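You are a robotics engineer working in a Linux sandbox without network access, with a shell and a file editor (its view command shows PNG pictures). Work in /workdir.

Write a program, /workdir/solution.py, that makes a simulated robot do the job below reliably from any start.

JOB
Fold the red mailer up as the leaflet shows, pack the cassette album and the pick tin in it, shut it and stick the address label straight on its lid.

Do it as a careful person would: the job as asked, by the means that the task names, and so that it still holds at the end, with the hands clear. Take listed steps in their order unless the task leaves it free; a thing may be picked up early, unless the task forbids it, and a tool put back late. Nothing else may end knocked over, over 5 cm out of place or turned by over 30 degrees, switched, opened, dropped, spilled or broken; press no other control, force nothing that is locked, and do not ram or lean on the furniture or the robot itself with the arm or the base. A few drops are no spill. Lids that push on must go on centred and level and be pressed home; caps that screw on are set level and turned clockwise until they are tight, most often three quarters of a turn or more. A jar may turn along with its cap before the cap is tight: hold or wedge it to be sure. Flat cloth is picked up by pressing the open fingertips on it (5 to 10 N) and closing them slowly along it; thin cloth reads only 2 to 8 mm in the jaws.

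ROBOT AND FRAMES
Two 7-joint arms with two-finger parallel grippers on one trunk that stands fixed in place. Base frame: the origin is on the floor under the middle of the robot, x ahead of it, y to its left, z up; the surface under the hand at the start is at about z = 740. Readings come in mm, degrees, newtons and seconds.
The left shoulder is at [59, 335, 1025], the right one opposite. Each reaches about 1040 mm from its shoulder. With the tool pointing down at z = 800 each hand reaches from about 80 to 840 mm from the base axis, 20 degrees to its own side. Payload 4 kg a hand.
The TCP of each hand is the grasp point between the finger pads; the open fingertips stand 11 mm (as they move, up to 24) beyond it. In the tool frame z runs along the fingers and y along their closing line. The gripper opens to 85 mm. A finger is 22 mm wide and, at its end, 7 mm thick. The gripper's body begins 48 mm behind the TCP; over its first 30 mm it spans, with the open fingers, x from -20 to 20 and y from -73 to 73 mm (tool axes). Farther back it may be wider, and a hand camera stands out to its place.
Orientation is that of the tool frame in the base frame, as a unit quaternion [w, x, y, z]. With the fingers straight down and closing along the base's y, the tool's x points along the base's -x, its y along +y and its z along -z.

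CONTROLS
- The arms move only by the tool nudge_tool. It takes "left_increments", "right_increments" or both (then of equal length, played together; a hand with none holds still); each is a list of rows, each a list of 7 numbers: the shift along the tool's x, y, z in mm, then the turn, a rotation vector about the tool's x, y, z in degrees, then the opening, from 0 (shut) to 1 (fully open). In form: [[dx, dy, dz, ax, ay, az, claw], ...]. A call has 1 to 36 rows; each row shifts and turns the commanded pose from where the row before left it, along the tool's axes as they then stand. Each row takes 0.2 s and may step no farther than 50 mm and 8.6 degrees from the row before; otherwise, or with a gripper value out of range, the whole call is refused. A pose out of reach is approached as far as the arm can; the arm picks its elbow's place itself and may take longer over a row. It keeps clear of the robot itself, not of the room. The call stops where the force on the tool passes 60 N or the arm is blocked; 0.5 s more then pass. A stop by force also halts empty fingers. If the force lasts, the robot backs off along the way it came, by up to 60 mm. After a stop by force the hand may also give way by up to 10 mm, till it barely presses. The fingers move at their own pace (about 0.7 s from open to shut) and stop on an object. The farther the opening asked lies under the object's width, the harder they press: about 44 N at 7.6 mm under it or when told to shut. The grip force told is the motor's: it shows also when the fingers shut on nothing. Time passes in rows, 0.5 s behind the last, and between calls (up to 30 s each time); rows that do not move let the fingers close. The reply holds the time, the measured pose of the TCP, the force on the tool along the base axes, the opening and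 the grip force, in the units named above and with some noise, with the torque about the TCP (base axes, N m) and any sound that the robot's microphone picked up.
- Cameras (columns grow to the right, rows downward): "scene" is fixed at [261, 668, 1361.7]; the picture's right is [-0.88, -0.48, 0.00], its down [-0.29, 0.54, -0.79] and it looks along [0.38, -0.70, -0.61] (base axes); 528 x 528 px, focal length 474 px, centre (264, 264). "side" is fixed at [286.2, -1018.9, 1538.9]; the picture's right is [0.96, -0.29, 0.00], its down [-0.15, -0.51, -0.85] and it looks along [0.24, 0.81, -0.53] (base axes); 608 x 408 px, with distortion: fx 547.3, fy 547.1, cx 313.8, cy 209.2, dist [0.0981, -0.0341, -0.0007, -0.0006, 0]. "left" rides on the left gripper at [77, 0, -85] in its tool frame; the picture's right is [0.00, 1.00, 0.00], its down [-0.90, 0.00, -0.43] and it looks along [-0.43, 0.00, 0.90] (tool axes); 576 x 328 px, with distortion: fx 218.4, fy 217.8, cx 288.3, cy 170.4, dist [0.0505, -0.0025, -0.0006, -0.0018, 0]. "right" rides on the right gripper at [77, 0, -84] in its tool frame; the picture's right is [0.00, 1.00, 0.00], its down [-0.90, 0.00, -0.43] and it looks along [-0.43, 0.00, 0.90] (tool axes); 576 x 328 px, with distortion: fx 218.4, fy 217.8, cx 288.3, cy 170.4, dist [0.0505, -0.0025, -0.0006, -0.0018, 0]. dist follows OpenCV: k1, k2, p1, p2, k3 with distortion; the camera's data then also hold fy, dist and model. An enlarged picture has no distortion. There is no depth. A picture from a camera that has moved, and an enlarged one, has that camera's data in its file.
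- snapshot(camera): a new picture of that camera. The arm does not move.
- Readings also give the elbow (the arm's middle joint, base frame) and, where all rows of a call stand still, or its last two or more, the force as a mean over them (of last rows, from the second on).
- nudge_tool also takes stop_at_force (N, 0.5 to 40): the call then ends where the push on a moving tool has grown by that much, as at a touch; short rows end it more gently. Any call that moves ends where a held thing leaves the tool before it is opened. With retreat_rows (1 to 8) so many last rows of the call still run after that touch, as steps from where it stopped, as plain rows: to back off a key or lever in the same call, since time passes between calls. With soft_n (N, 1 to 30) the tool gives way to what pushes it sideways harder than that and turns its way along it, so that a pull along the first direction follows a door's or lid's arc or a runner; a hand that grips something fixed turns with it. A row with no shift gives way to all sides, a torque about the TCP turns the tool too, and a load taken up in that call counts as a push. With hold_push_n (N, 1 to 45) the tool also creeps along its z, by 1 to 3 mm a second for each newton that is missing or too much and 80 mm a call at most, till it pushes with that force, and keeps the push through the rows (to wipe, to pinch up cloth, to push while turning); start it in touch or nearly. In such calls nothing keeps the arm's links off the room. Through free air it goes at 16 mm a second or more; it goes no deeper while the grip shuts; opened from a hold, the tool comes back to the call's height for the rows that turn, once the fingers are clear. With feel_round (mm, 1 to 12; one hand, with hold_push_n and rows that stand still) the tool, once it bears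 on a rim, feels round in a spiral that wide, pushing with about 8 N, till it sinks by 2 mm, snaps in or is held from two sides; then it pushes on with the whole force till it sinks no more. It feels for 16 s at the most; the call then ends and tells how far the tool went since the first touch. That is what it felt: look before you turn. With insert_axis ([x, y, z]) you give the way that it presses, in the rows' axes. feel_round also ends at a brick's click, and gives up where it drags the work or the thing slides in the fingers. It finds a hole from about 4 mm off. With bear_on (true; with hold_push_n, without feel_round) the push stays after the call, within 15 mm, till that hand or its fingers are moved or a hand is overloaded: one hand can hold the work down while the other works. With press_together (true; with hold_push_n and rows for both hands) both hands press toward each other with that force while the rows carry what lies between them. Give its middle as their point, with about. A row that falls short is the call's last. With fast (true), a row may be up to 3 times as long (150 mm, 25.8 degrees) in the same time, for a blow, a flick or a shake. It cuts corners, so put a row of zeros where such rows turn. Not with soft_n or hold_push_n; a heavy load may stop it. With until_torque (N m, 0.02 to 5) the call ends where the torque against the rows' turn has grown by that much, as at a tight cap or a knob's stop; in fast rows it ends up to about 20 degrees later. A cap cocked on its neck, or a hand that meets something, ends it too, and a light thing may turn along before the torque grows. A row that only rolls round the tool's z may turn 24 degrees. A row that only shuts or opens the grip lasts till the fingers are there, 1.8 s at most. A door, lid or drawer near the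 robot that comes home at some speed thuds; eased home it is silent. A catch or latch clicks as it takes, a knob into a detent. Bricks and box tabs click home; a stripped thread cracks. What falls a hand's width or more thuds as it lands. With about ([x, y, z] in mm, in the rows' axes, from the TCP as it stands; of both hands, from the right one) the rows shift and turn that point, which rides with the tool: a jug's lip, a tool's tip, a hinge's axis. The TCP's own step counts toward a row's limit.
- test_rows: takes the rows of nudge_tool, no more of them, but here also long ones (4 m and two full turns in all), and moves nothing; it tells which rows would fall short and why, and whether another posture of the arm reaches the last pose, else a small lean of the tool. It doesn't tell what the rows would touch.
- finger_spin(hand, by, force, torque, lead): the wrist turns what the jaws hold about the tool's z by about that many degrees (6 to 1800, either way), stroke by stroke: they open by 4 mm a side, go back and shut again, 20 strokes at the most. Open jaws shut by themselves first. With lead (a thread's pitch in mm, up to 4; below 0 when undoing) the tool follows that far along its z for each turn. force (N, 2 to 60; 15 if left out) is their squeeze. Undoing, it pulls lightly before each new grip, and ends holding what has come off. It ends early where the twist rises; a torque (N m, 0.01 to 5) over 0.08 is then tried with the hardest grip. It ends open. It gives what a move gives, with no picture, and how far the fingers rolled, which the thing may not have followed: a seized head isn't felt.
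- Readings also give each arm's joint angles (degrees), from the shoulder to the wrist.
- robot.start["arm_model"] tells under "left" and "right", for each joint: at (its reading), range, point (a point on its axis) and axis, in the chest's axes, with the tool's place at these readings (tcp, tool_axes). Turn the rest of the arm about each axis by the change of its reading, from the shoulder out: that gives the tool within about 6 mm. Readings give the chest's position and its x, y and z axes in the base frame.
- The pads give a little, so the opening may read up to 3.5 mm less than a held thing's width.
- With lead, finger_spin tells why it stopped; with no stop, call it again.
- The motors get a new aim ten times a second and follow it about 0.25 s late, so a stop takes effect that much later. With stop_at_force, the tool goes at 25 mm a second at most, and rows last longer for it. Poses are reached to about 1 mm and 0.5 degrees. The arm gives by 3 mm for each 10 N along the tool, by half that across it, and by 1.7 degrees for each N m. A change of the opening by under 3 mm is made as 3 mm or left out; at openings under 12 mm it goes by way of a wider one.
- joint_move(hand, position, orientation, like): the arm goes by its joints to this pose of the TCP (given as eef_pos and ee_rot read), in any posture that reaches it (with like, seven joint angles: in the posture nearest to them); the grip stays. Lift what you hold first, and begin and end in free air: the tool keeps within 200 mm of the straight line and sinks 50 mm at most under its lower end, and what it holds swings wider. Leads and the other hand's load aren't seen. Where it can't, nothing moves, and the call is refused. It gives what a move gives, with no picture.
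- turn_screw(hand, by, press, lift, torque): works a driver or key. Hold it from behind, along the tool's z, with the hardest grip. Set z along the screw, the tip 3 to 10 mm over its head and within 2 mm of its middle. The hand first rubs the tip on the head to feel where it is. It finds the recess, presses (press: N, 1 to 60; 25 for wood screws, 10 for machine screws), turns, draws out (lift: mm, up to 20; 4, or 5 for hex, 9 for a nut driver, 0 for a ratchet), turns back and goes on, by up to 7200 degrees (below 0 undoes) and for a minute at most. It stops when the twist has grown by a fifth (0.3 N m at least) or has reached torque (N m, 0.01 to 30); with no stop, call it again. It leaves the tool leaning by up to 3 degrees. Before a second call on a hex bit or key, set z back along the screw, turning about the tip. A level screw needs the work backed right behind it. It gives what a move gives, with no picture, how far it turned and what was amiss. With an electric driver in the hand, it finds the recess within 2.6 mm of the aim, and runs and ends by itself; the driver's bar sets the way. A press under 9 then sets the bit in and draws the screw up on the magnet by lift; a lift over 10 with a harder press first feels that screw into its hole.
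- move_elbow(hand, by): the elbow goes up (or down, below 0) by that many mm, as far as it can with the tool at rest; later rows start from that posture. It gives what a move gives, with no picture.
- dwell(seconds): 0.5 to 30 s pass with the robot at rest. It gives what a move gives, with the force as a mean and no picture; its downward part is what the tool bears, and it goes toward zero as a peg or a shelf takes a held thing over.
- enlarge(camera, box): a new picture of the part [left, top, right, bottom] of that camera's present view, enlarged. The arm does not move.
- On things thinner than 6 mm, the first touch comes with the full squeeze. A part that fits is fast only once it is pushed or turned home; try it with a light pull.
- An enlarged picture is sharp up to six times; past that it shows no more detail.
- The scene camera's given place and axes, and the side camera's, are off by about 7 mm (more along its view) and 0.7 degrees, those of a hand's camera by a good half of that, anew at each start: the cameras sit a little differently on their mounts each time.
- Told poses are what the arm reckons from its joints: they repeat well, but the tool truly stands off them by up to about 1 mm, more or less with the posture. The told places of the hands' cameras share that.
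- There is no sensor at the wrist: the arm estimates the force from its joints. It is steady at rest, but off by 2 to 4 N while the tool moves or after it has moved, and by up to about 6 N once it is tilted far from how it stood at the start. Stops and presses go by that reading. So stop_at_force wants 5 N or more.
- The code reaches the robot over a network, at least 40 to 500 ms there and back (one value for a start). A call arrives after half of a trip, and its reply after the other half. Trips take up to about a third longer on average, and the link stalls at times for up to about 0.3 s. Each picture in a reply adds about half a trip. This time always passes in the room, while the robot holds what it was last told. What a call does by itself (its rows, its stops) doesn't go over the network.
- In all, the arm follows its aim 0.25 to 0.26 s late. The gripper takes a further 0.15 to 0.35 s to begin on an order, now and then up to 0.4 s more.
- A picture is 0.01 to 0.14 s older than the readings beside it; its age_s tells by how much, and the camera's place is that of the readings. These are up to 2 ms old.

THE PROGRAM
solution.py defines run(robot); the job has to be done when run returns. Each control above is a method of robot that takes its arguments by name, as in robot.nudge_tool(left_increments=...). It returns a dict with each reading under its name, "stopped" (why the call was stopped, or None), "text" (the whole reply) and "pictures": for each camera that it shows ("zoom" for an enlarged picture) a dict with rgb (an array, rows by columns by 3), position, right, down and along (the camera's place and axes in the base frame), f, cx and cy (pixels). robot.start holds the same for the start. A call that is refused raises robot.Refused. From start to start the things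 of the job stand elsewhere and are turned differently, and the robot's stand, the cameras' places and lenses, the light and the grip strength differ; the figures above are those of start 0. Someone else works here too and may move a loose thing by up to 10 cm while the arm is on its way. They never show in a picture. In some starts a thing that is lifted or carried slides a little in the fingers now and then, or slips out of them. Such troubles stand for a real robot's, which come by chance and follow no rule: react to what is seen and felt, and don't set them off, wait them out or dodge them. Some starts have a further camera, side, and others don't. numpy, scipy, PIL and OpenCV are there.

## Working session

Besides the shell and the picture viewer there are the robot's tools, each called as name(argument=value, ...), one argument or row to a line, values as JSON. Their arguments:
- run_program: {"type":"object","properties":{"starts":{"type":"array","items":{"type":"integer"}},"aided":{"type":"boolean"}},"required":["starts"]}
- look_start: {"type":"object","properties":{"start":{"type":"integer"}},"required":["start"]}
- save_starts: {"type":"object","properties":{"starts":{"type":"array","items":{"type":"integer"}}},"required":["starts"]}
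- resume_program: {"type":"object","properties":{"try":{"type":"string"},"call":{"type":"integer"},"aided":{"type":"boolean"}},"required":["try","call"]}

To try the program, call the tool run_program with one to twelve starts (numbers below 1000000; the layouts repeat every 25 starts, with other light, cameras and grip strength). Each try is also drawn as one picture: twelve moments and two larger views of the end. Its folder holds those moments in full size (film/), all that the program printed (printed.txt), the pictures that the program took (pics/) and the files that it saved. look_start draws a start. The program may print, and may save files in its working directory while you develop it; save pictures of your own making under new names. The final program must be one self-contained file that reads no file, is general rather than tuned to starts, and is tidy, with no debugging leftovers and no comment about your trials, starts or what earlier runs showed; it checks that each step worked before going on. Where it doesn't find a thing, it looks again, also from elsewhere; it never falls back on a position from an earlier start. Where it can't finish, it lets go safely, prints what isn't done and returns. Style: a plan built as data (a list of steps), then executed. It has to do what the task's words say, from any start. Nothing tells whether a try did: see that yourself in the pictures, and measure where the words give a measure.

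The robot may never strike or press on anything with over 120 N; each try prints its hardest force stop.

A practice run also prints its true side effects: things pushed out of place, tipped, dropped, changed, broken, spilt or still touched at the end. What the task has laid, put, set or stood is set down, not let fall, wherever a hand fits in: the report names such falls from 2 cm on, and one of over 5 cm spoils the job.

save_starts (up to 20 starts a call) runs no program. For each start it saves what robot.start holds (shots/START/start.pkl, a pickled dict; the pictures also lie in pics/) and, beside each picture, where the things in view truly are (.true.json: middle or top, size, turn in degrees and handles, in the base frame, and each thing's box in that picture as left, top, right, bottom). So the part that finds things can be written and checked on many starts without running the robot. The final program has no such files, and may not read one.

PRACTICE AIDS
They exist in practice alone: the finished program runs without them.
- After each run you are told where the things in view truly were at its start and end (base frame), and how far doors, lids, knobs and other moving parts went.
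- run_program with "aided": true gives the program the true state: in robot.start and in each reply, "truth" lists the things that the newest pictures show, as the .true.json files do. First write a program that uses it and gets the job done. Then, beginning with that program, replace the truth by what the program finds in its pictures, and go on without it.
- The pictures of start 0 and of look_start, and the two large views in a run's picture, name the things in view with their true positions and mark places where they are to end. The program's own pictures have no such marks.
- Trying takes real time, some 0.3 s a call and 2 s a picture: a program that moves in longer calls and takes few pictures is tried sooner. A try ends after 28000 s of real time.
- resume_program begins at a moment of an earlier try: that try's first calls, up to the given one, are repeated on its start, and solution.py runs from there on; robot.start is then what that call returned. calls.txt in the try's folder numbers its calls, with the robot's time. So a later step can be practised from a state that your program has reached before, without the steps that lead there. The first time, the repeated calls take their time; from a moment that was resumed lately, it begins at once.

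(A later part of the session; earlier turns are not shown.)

```bash
cd /workdir; for f in tools/geo.py tools/ik.py tools/kin.py tools/cam.py tools/last.sh tools/sheet.py; do echo "## $f"; cat $f; done; for r in 018 031 032 036 037 038 047 056 057 064 065; do echo "## $r"; cat runs/${r}_*/solution.py; done
```

```text
## tools/geo.py
import numpy as np, json, glob, pickle
from scipy.spatial.transform import Rotation as Rot
def R(ax,deg): return Rot.from_rotvec(np.array(ax,float)*np.radians(deg)).as_matrix()
def mir(p): return [(u,-v) for u,v in p]
EARF=[(-56,85),(-56,129.5),(-60.5,133.5),(-86,133.5),(-100,109),(-102,85)]
EARB=[(57,85),(57,129.5),(61.5,133.5),(87.5,133.5),(101.5,109),(103,85)]
WING=[(106,77),(112,93),(128,109),(151,117),(188,117),(201,77)]
OUT=[(-55.5,88.5),(-55.5,139.5),(55.5,139.5),(55.5,88.5)]
TOP=[(-51.5,139.5),(-51.5,146),(51.5,146),(51.5,139.5)]
INN=[(-51.5,146),(-47.5,193),(-38,193),(-37,196),(-19,196),(-18,193),(18,193),(19,196),(37,196),(38,193),(47.5,193),(51.5,146)]
# name: parent, pivot(u,v), axis, polygon
PAN={'B':(None,None,None,[(-54,-88),(54,-88),(54,88),(-54,88)]),
'FW':('B',(-54,0),(0,1,0),[(-54,-85),(-104,-85),(-104,85),(-54,85)]),
'BW':('B',(54,0),(0,-1,0),[(54,-85),(105,-85),(105,85),(54,85)]),
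'L':('BW',(105,0),(0,-1,0),[(105,-76),(209,-76),(209,76),(105,76)]),
'TF':('L',(209,0),(0,-1,0),[(209,-70.5),(235,-70.5),(247,-65),(253,-52),(253,52),(247,65),(235,70.5),(209,70.5)])}
for s,n,f in((1,'L',lambda p:p),(-1,'R',mir)):
    ax=(s,0,0)
    PAN[n+'FE']=('FW',(0,s*85),ax,f(EARF));PAN[n+'BE']=('BW',(0,s*85),ax,f(EARB));PAN[n+'LW']=('L',(0,s*77),ax,f(WING))
    PAN[n+'OW']=('B',(0,s*88.5),ax,f(OUT));PAN[n+'WT']=(n+'OW',(0,s*139.5),ax,f(TOP));PAN[n+'IW']=(n+'WT',(0,s*146),ax,f(INN))
def frames(ang):
    F={'B':(np.eye(3),np.zeros(3))}
    for n,(p,pv,ax,_) in PAN.items():
        if p is None: continue
        Rp,tp=F[p];Ri=R(ax,ang.get(n,0));c=np.array([*pv,1.5])
        F[n]=(Rp@Ri,Rp@(c-Ri@c)+tp)
    return F
def polys(ang):
    F=frames(ang)
    return {n:np.array([[u,v,1.5] for u,v in PAN[n][3]])@F[n][0].T+F[n][1] for n in PAN}
def truth(s):
    T={}
    for f in glob.glob(f'/workdir/shots/{s}/pics/*.true.json'):
        for t in json.load(open(f))['things']: T[t['name']]=t
    return T
def start(s): return pickle.load(open(f'/workdir/shots/{s}/start.pkl','rb'))
## tools/ik.py
import sys;sys.path[:0]=['/workdir','/workdir/tools']
from lib import *
from kin import Kin
import geo
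D=geo.start(22)
K={h:Kin(D['arm_model'][h]) for h in('left','right')}
def ik(h,p,R,q,it=60,ref=None):
    k=K[h];q=np.array(q,float)
    for _ in range(it):
        t,Rt,P,A=k.fk(q)
        e=np.r_[(p-t)/300,Rot.from_matrix(R@Rt.T).as_rotvec()]
        J=np.vstack([np.cross(A,t-P).T/300,A.T])
        Ji=J.T@np.linalg.inv(J@J.T+1e-3*np.eye(6))
        dq=Ji@e
        if ref is not None: dq+=(np.eye(7)-np.linalg.pinv(J)@J)@np.radians(ref-q)*.3
        n=np.abs(dq).max()
        if n>.3: dq*=.3/n
        q=np.clip(q+np.degrees(dq),k.rng[:,0],k.rng[:,1])
        if n<2e-4: break
    t,Rt,P,A=k.fk(q)
    return q,np.linalg.norm(p-t)+np.degrees(Rot.from_matrix(R@Rt.T).magnitude())
def sols(h,p,R,n=30):
    k=K[h];out=[];rng=np.random.default_rng(0)
    for i in range(n):
        q0=rng.uniform(k.rng[:,0],k.rng[:,1])*.7;q0[0]*=.4;q0[1]=60;q0[2]*=.7
        q,e=ik(h,p,R,q0,120)
        if e<1: out.append(q)
    return out

def track(h,ps,q):
    q=np.array(q,float);p,R=ps[0][:2];Q=[q];worst=0
    for p1,R1,*_ in ps[1:]:
        rv=Rot.from_matrix(R.T@R1).as_rotvec();n=int(max(np.linalg.norm(p1-p)/25,np.linalg.norm(rv)/.1))+1
        for t in np.linspace(0,1,n+1)[1:]:
            q,e=ik(h,p+(p1-p)*t,R@Rot.from_rotvec(rv*t).as_matrix(),q,8);Q.append(q);worst=max(worst,e)
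        p,R=p1,R1
    return np.array(Q),worst
def score(h,Q):
    k=K[h];m=np.minimum(Q-k.rng[:,0],k.rng[:,1]-Q).min()
    E=np.array([k.fk(q)[2][3] for q in Q[::3]]);s=SIDE[h]
    return min(m,np.abs(Q[:,5]).min()+5,(E[:,2].min()-880)/5,(E[:,1]*s+np.maximum(E[:,0]-100,0)).min()/5,30)
def best(h,ps,near=None,n=24,show=False):
    out=[]
    for q in sols(h,*ps[0][:2],n):
        if q[1]<0: continue
        Q,e=track(h,ps,q)
        sc=score(h,Q)-e*3-(0 if near is None else np.abs(q-near).max()/40)
        out.append((sc,q,Q[-1]))
    out.sort(key=lambda t:-t[0])
    if show:
        for sc,a,b in out[:4]: print('  %.0f'%sc,a.round(),b.round())
    return out[0]
## tools/kin.py
import numpy as np, pickle
from scipy.spatial.transform import Rotation as Rot
def rotm(ax,a):
    K=np.array([[0,-ax[2],ax[1]],[ax[2],0,-ax[0]],[-ax[1],ax[0],0]])
    return np.eye(3)+np.sin(a)*K+(1-np.cos(a))*K@K
class Kin:
    def __init__(s,m,chest=(0,0,1024.8)):
        s.at=np.array(m['at']);s.rng=np.array(m['range']);s.pt=np.array(m['point'])+chest
        s.ax=np.array(m['axis']);s.ax/=np.linalg.norm(s.ax,axis=1)[:,None]
        s.tcp=np.array(m['tcp'])+chest;s.R0=np.array(m['tool_axes']).T
    def fk(s,q):
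        R=np.eye(3);t=np.zeros(3);P=[];A=[]
        for i in range(7):
            P.append(R@s.pt[i]+t);A.append(R@s.ax[i])
            Ri=rotm(s.ax[i],np.radians(q[i]-s.at[i]))
            t=R@(s.pt[i]-Ri@s.pt[i])+t;R=R@Ri
        return R@s.tcp+t,R@s.R0,np.array(P),np.array(A)
if __name__=='__main__':
    d=pickle.load(open('shots/0/start.pkl','rb'))
    for h in('left','right'):
        k=Kin(d['arm_model'][h])
        p,R,P,A=k.fk(np.zeros(7));print(p,R.round(2),P.round(1),A.round(3),sep='\n')
    print(k.fk([23.4, 49.8, -20.3, 38.5, 33.6, 69.6, 141.1])[:2])
## tools/cam.py
import numpy as np, cv2, json
from PIL import Image
def load(path):
    p=json.load(open(path+'.json'));p['rgb']=np.array(Image.open(path+'.png').convert('RGB'));return p
def project(p,X):
    X=np.asarray(X,float)-np.asarray(p['position'])
    z=X@np.asarray(p['along']);x=X@np.asarray(p['right'])/z;y=X@np.asarray(p['down'])/z
    if 'dist' in p:
        k1,k2,p1,p2,k3=p['dist'];r2=x*x+y*y;g=1+k1*r2+k2*r2**2+k3*r2**3
        x,y=x*g+2*p1*x*y+p2*(r2+2*x*x),y*g+p1*(r2+2*y*y)+2*p2*x*y
    return np.stack([p['cx']+p['f']*x,p['cy']+p.get('fy',p['f'])*y],-1)
def ortho(p,xr,yr,z,res=1.0):
    xs=np.arange(xr[1],xr[0],-res);ys=np.arange(yr[1],yr[0],-res)
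    X,Y=np.meshgrid(xs,ys,indexing='ij')
    uv=project(p,np.stack([X,Y,np.full_like(X,z)],-1)).astype(np.float32)
    return cv2.remap(p['rgb'],uv[...,0]-.5,uv[...,1]-.5,cv2.INTER_LINEAR)
## tools/last.sh
#!/bin/bash
d=$(ls -d /workdir/runs/*/ | sort | tail -1); echo $d; cut -c1-${1:-200} $d/printed.txt
## tools/sheet.py
import sys,glob
from PIL import Image,ImageDraw
d=sorted(glob.glob('/workdir/runs/*/'))[-1] if len(sys.argv)<2 or sys.argv[1]=='-' else glob.glob(f'/workdir/runs/{sys.argv[1]}*/')[0]
fs=[f for f in sorted(glob.glob(d+'pics/*.png')) if not f.split('/')[-1].startswith('000')]
if len(sys.argv)>2: fs=fs[slice(*[int(x) if x else None for x in sys.argv[2].split(':')])]
n=len(fs);cols=1 if n==1 else 2 if n<=4 else 3 if n<=9 else 4
w=int(sys.argv[3]) if len(sys.argv)>3 else min(560,1600//cols)
ims=[Image.open(f) for f in fs];ims=[i.resize((w,int(i.height*w/i.width))) for i in ims];h=max(i.height for i in ims)
W=Image.new('RGB',(cols*w,-(-n//cols)*h))
for j,(f,i) in enumerate(zip(fs,ims)):
    ImageDraw.Draw(i).text((3,3),f.split('/')[-1][:-4],fill=(0,255,0));W.paste(i,((j%cols)*w,(j//cols)*h))
W.save('/workdir/view/sheet.png');print(d,n)
## 018
import sys;sys.path.insert(0,'/workdir')
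from lib import *
def run(robot):
    g=Job(robot);cams(22);g.look()
    RL,RR=hand('left',30),hand('right',30)
    g.move(left=[g.P([5,110,200],RL)],right=[g.P([5,-110,200],RR)],mm=45)
    g.move(left=[g.P([5,50,15],RL)],right=[g.P([5,-50,15],RR)],mm=45)
    for k in range(3):
        g.look()
        g.move(left=[g.P([5,50,15],RL)],right=[g.P([5,-50,15],RR)])
        zp=touch(RL,[0,0,3],-Z)[2]-6
        g.move(left=[g.P([5,50,zp],RL)],right=[g.P([5,-50,zp],RR)],mm=5);g.st('press',['left','right'])
        g.c=np.array([512,0,740.]);g.M=np.eye(3)
        g.move(left=[g.P([5,50,zp],RL)],right=[g.P([5,-50,zp],RR)],mm=6,deg=1);g.st('drag',['left','right'])
        g.move(left=[g.P([5,50,15],RL)],right=[g.P([5,-50,15],RR)],mm=5)
        if np.linalg.norm(np.array(g.T['red mailer']['centre'][:2])-[512,0])<4: break
    g.look();g.q('left');g.q('right')
    RL=hand('left',35);zp=touch(RL,[0,0,3],-Z)[2]-8
    g.go('right',[[5,-90,120]],RR)
    g.go('left',[[3,25,15]],RL);g.go('left',[[3,25,zp]],RL,mm=4);g.st('pin','left');g.look()
    R=hand('right',0,45,180)
    g.hop('right',[-130,-40,90],R);g.q('right')
    def arc(a,r=33):
        c,s=cs(a);n=np.array([s,0,c])
        return touch(R,np.array([-54,-40,1.5])+r*np.array([-c,0,s])-1.5*n,n)
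    g.go('right',[[-130,-40,-30],arc(-20)],R)
    g.go('right',[arc(a) for a in range(-10,131,10)],R,mm=8);g.st('130','right')
    back=[arc(a) for a in range(120,40,-20)]
    g.go('right',back,R);g.st('off','right')
    for top,wait in((130,0),(130,20),(140,0),(145,0)):
        g.go('right',back[::-1]+[arc(top)],R,mm=8);g.st(f'{top}','right')
        if wait: g.note(robot.dwell(seconds=wait));g.st('held','right')
        g.go('right',back,R);g.st('off','right')
    g.go('right',[[-110,-40,110]],R)
    R=hand('right',-2,0,90)
    g.look()
    g.hop('right',[170,-140,120],R);g.q('right')
    g.go('right',[[170,-135,10]],R);g.go('right',[[170,-135,-.5]],R,mm=3);g.st('table','right')
    g.zoom('scene',g.c+[100,-80,20],130)
    g.go('right',[[170,-125,0]],R,mm=3);g.st('edge','right')
    for lo,hi in((0,20),(20,45),(45,70)):
        pts=[[170,-(77+37*cs(a)[0]+11),38*cs(a)[1]-max(0,a-20)*.25] for a in range(lo+5,hi+1,5)]
        g.go('right',pts,R,mm=4);g.st(f'wing {hi}','right')
    g.zoom('scene',g.c+[100,-80,20],130)
    g.go('right',[[170,-140,25]],R);g.st('off','right')
## 031
import sys;sys.path[:0]=['/workdir','/workdir/tools']
from ex import *
def run(robot):
    g=Job(robot);cams(22);g.note(robot.snapshot(camera='left'));g.look()
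    h='right';u=-8
    ears(g,h);nudge(g,h);g.look()
    u0=484-g.c[0]-20
    A=[roll(h,a,.92*a,u0+(u-u0)*np.clip((a-15)/40,0,1),38,40,15*(1-np.clip((a-15)/40,0,1))) for a in range(0,66,5)]
    B=[roll(h,o,rd,u,out,gp,r=30) for o,rd,out,gp in((72,80,38,42),(80,85,38,42),(87,90,38,42),(89,100,35,None))]
    C=[roll(h,o,rd,u,out,gp,r=34) for o,rd,out,gp in((78,92,38,None),(84,95,38,None),(87,105,32,None),(88,120,24,None),(88,135,16,None),(89,150,9,None),(89,165,3,None),(90,172,0,None))]
    p,R,gp=A[0]
    pre=[(p+[-10,-45,110],R,gp),(p+[-10,-45,-5],R,gp),(p+[0,0,-5],R,gp)]
    begin(g,h,pre+A+B+C)
    g.go(h,pre)
    g.go(h,A[:7],mm=8);g.st('30',h);g.go(h,A[7:],mm=8);g.st('65',h)
    for i in (slice(0,2),slice(2,3),slice(3,4)):
        g.go(h,B[i],mm=5,deg=3);g.st('B%d'%(i.stop-1),h)
    for i in (slice(0,1),slice(1,4),slice(4,6),slice(6,8)):
        g.go(h,C[i],mm=5,deg=3);g.st('C%d'%(i.stop-1),h)
    R=hand(h)
    g.go(h,[([u,-84,10],R,14)],mm=3);g.st('deep',h);txt(g)
    g.go(h,[([u,-85.2,10],R,5)]*4);g.st('pinch',h);txt(g)
    g.note(robot.snapshot(camera='left'))
    g.go(h,[([u,-85.2,12],R,30)]*4);g.st('open',h)
    g.go(h,[([u,-85.2,100],R,30)]);g.st('out',h)
## 032
import sys;sys.path[:0]=['/workdir','/workdir/tools']
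from ex import *
def run(robot):
    g=Job(robot);cams(22);g.look()
    drag(g,(497,0),0,u=10,v=50);g.st('drag')
    g.go('right',[[5,-90,120]],hand('right',30))
    front(g)
    back(g)
## 036
import sys;sys.path[:0]=['/workdir','/workdir/tools']
from ex import *
def run(robot):
    g=Job(robot);cams(22);g.note(robot.snapshot(camera='left'));g.look()
    h='right';u=-10
    R=hand(h);g.st('start',h);txt(g)
    W=lambda gap,z,o=90:([u,-(o-max(gap,9.5)/2),z],R,gap)
    for gp in (7,3):
        g.go(h,[W(gp,5)]*3);g.st('g%d'%gp,h);txt(g)
    g.go(h,[W(14,5)]*3);g.st('open',h);txt(g)
    g.go(h,[W(24,5,93)]*3);g.st('open',h);txt(g)
    g.go(h,[W(24,70,93)]);g.st('out',h)
    g.go(h,[([u,-82,70],R,0)]*3,mm=10)
    for z in (52,46,40,34):
        g.go(h,[([u,-82,z],R,0)]*3,mm=3);g.st('z%d'%z,h);txt(g)
    g.go(h,[([u,-82,100],R,0)]);g.st('out',h)
## 037
import sys;sys.path[:0]=['/workdir','/workdir/tools']
from ex import *
def run(robot):
    g=Job(robot);cams(22);g.note(robot.snapshot(camera='left'));g.look()
    holdwall(g,'right');unclamp(g);g.note(robot.snapshot(camera='scene'));g.st('x');g.look()
    ears(g,'left',85,85)
    side(g,'left')
    g.zoom('side',g.c+[0,0,40],170)
## 038
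import sys;sys.path[:0]=['/workdir','/workdir/tools']
from ex import *
def run(robot):
    g=Job(robot);cams(22);g.note(robot.snapshot(camera='scene'));g.look()
    h='right';R=hand(h)
    g.go('left',[([-10,150,160],hand('left',20),0)])
    g.go(h,[([-9,-85.2,28],R,0)],mm=3)
    g.c=np.array([565.,0,740]);g.M=np.eye(3)
    g.go(h,[([-9,-85.2,28],R,0),([-9,-85.2,22],R,0)],mm=8);g.st('moved',h);g.look()
    RL=hand('left',25,25)
    def lid(a):
        R_,t=geo.frames(dict(BW=86,L=a))['L'];return (touch(RL,R_@[105+70,35,3]+t,-R_[:,2]),RL,0)
    g.go('left',[([0,100,150],RL,0)]+[lid(a) for a in range(20,-61,-10)],mm=10);g.st('lid','left')
    g.note(robot.dwell(seconds=4));g.note(robot.snapshot(camera='left'));g.st('lid')
    g.go('left',[lid(-40),lid(-20),lid(0),([0,100,230],RL,40)]);g.note(robot.snapshot(camera='left'));g.st('lid')
    g.go(h,[([-9,-85.2,24],R,a) for a in(10,20,30,30)]+[([-9,-85.2,100],R,30),([-40,-250,200],R,30)])
    g.note(robot.snapshot(camera='scene'));g.st('free');g.look()
    c,yaw=thing(g,'cassette album')
    h='left'
    R0=rot(Z,yaw+180)@DOWN
    spot=np.array([740.,170,740]);az=-10
    M=rot(Z,az)
    def lay(a,dz=0,gap=0,out=0):
        Q=M@rot(Y,-a);R=Q@rot(Z,90)@DOWN
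        return W(spot+Q@[8.5,0,47+out]+[0,0,dz],R,17)[:2]+(gap,)
    pick=[W([*c[:2],860],R0,50),W([*c[:2],787],R0,50)]
    beginw(g,h,pick+[lay(0,20),lay(62)])
    g.move(left=pick[:1]*2+pick[1:],mm=15)
    p=W([*c[:2],787],R0,17)[0]
    g.move(left=[(p,R0,a) for a in(35,25,15,8,8,8)]);txt(g,h)
    g.move(left=[(p+[0,0,15],R0,8),lay(0,15,8),lay(62,12,8)],mm=15,deg=5);thing(g,'cassette album')
    g.move(left=[lay(62,0,8)],mm=3);thing(g,'cassette album');g.st('down',h)
    g.move(left=[lay(62,0,a) for a in(16,22,22)]);thing(g,'cassette album')
    Q=M@rot(Y,-62);R=Q@rot(Z,90)@DOWN
    R2=M@rot(Y,-45)@rot(Z,90)@DOWN
    def low(tip,R): return (spot+M@np.array(tip)-R[:,2]*tiplen(22)+(R[:,1]*np.sign(R[2,1]))*11,R,22)
    g.move(left=[low([-55,0,24],R)],mm=4);thing(g,'cassette album')
    g.move(left=[low([-62,0,10],R2)],mm=3,deg=3);thing(g,'cassette album')
    g.move(left=[low([-80,0,10],R2)],mm=3);thing(g,'cassette album');g.st('laid',h)
    g.move(left=[low([-100,0,120],R2)]);g.note(robot.snapshot(camera='scene'));thing(g,'cassette album')
## 047
import sys;sys.path[:0]=['/workdir','/workdir/tools']
from ex import *
def run(robot):
    g=Job(robot);cams(22);g.note(robot.snapshot(camera='scene'));g.look()
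    pack(g,'cassette album',69,3)
    g.note(robot.snapshot(camera='scene'))
    pack(g,'pick tin',53,20)
    g.go('left',[([-20,250,200],hand('left',0,0,90),40)]);g.note(robot.snapshot(camera='scene'));g.look()
    lidhold(g,'right');wing3(g,'left',130,.5);wingflat(g,'left')
    g.go('right',[lidgrip('right',0,a) for a in(10,20,30)]+[lidgrip('right',0,30,120)],mm=15)
    wing3(g,'right',start=False)
    flap(g,'right',190,15)
    lidoff(g,'left');g.go('left',[([0,200,200],hand('left',50,0,90))]);g.note(robot.snapshot(camera='left'));g.look();g.st('x')
## 056
import sys;sys.path[:0]=['/workdir','/workdir/tools']
from ex import *
def run(robot):
    g=Job(robot);cams(22);g.note(robot.snapshot(camera='left'));g.c=np.array([568,0,740.]);g.M=np.eye(3);g.st('start',['left','right'])
    g.g['right']=0;g.g['left']=0
    wingflat(g,'left')
    g.go('right',[lidgrip('right',0,a) for a in(10,20,30)]+[lidgrip('right',0,30,120)],mm=15)
    wing3(g,'right',start=False)
    g.c[1]=g.T['red mailer']['centre'][1]
    flap5(g,'right')
    shut5(g)
## 057
import sys;sys.path[:0]=['/workdir','/workdir/tools']
from ex import *
def run(robot):
    g=Job(robot);cams(22);g.note(robot.snapshot(camera='left'));g.c=np.array([568,-7,740.]);g.M=np.eye(3);g.st('start',['left','right'])
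    g.g['right']=0;g.g['left']=0
    shut6(g)
## 064
import sys;sys.path[:0]=['/workdir','/workdir/tools']
from ex import *
def run(robot):
    g=Job(robot);cams(22);g.note(robot.snapshot(camera='scene'));g.g['right']=0
    g.move(left=[([480,200,950],hand('left',20),85)])
    beginw(g,'left',[([560,-60,900],lean(-40,65),85)])
    peel(g,np.array([728,-198,815.5]),-16)
    g.note(robot.snapshot(camera='right'))
## 065
import sys;sys.path[:0]=['/workdir','/workdir/tools']
from ex import *
def run(robot):
    g=Job(robot);cams(22);g.note(robot.snapshot(camera='left'));g.g['right']=0
    g.c=np.array([569,2,740.]);g.M=rot(Z,4);g.T.setdefault('red mailer',dict(centre=[569,2,741],yaw=-86,tilt=0))
    g.move(left=[([520,150,950],lean(-40,45),85)])
    beginw(g,'left',[g.P([-10,90,190],hand('left',25),85),g.P([3,36,48],hand('left',12),0)])
    stick(g)
```

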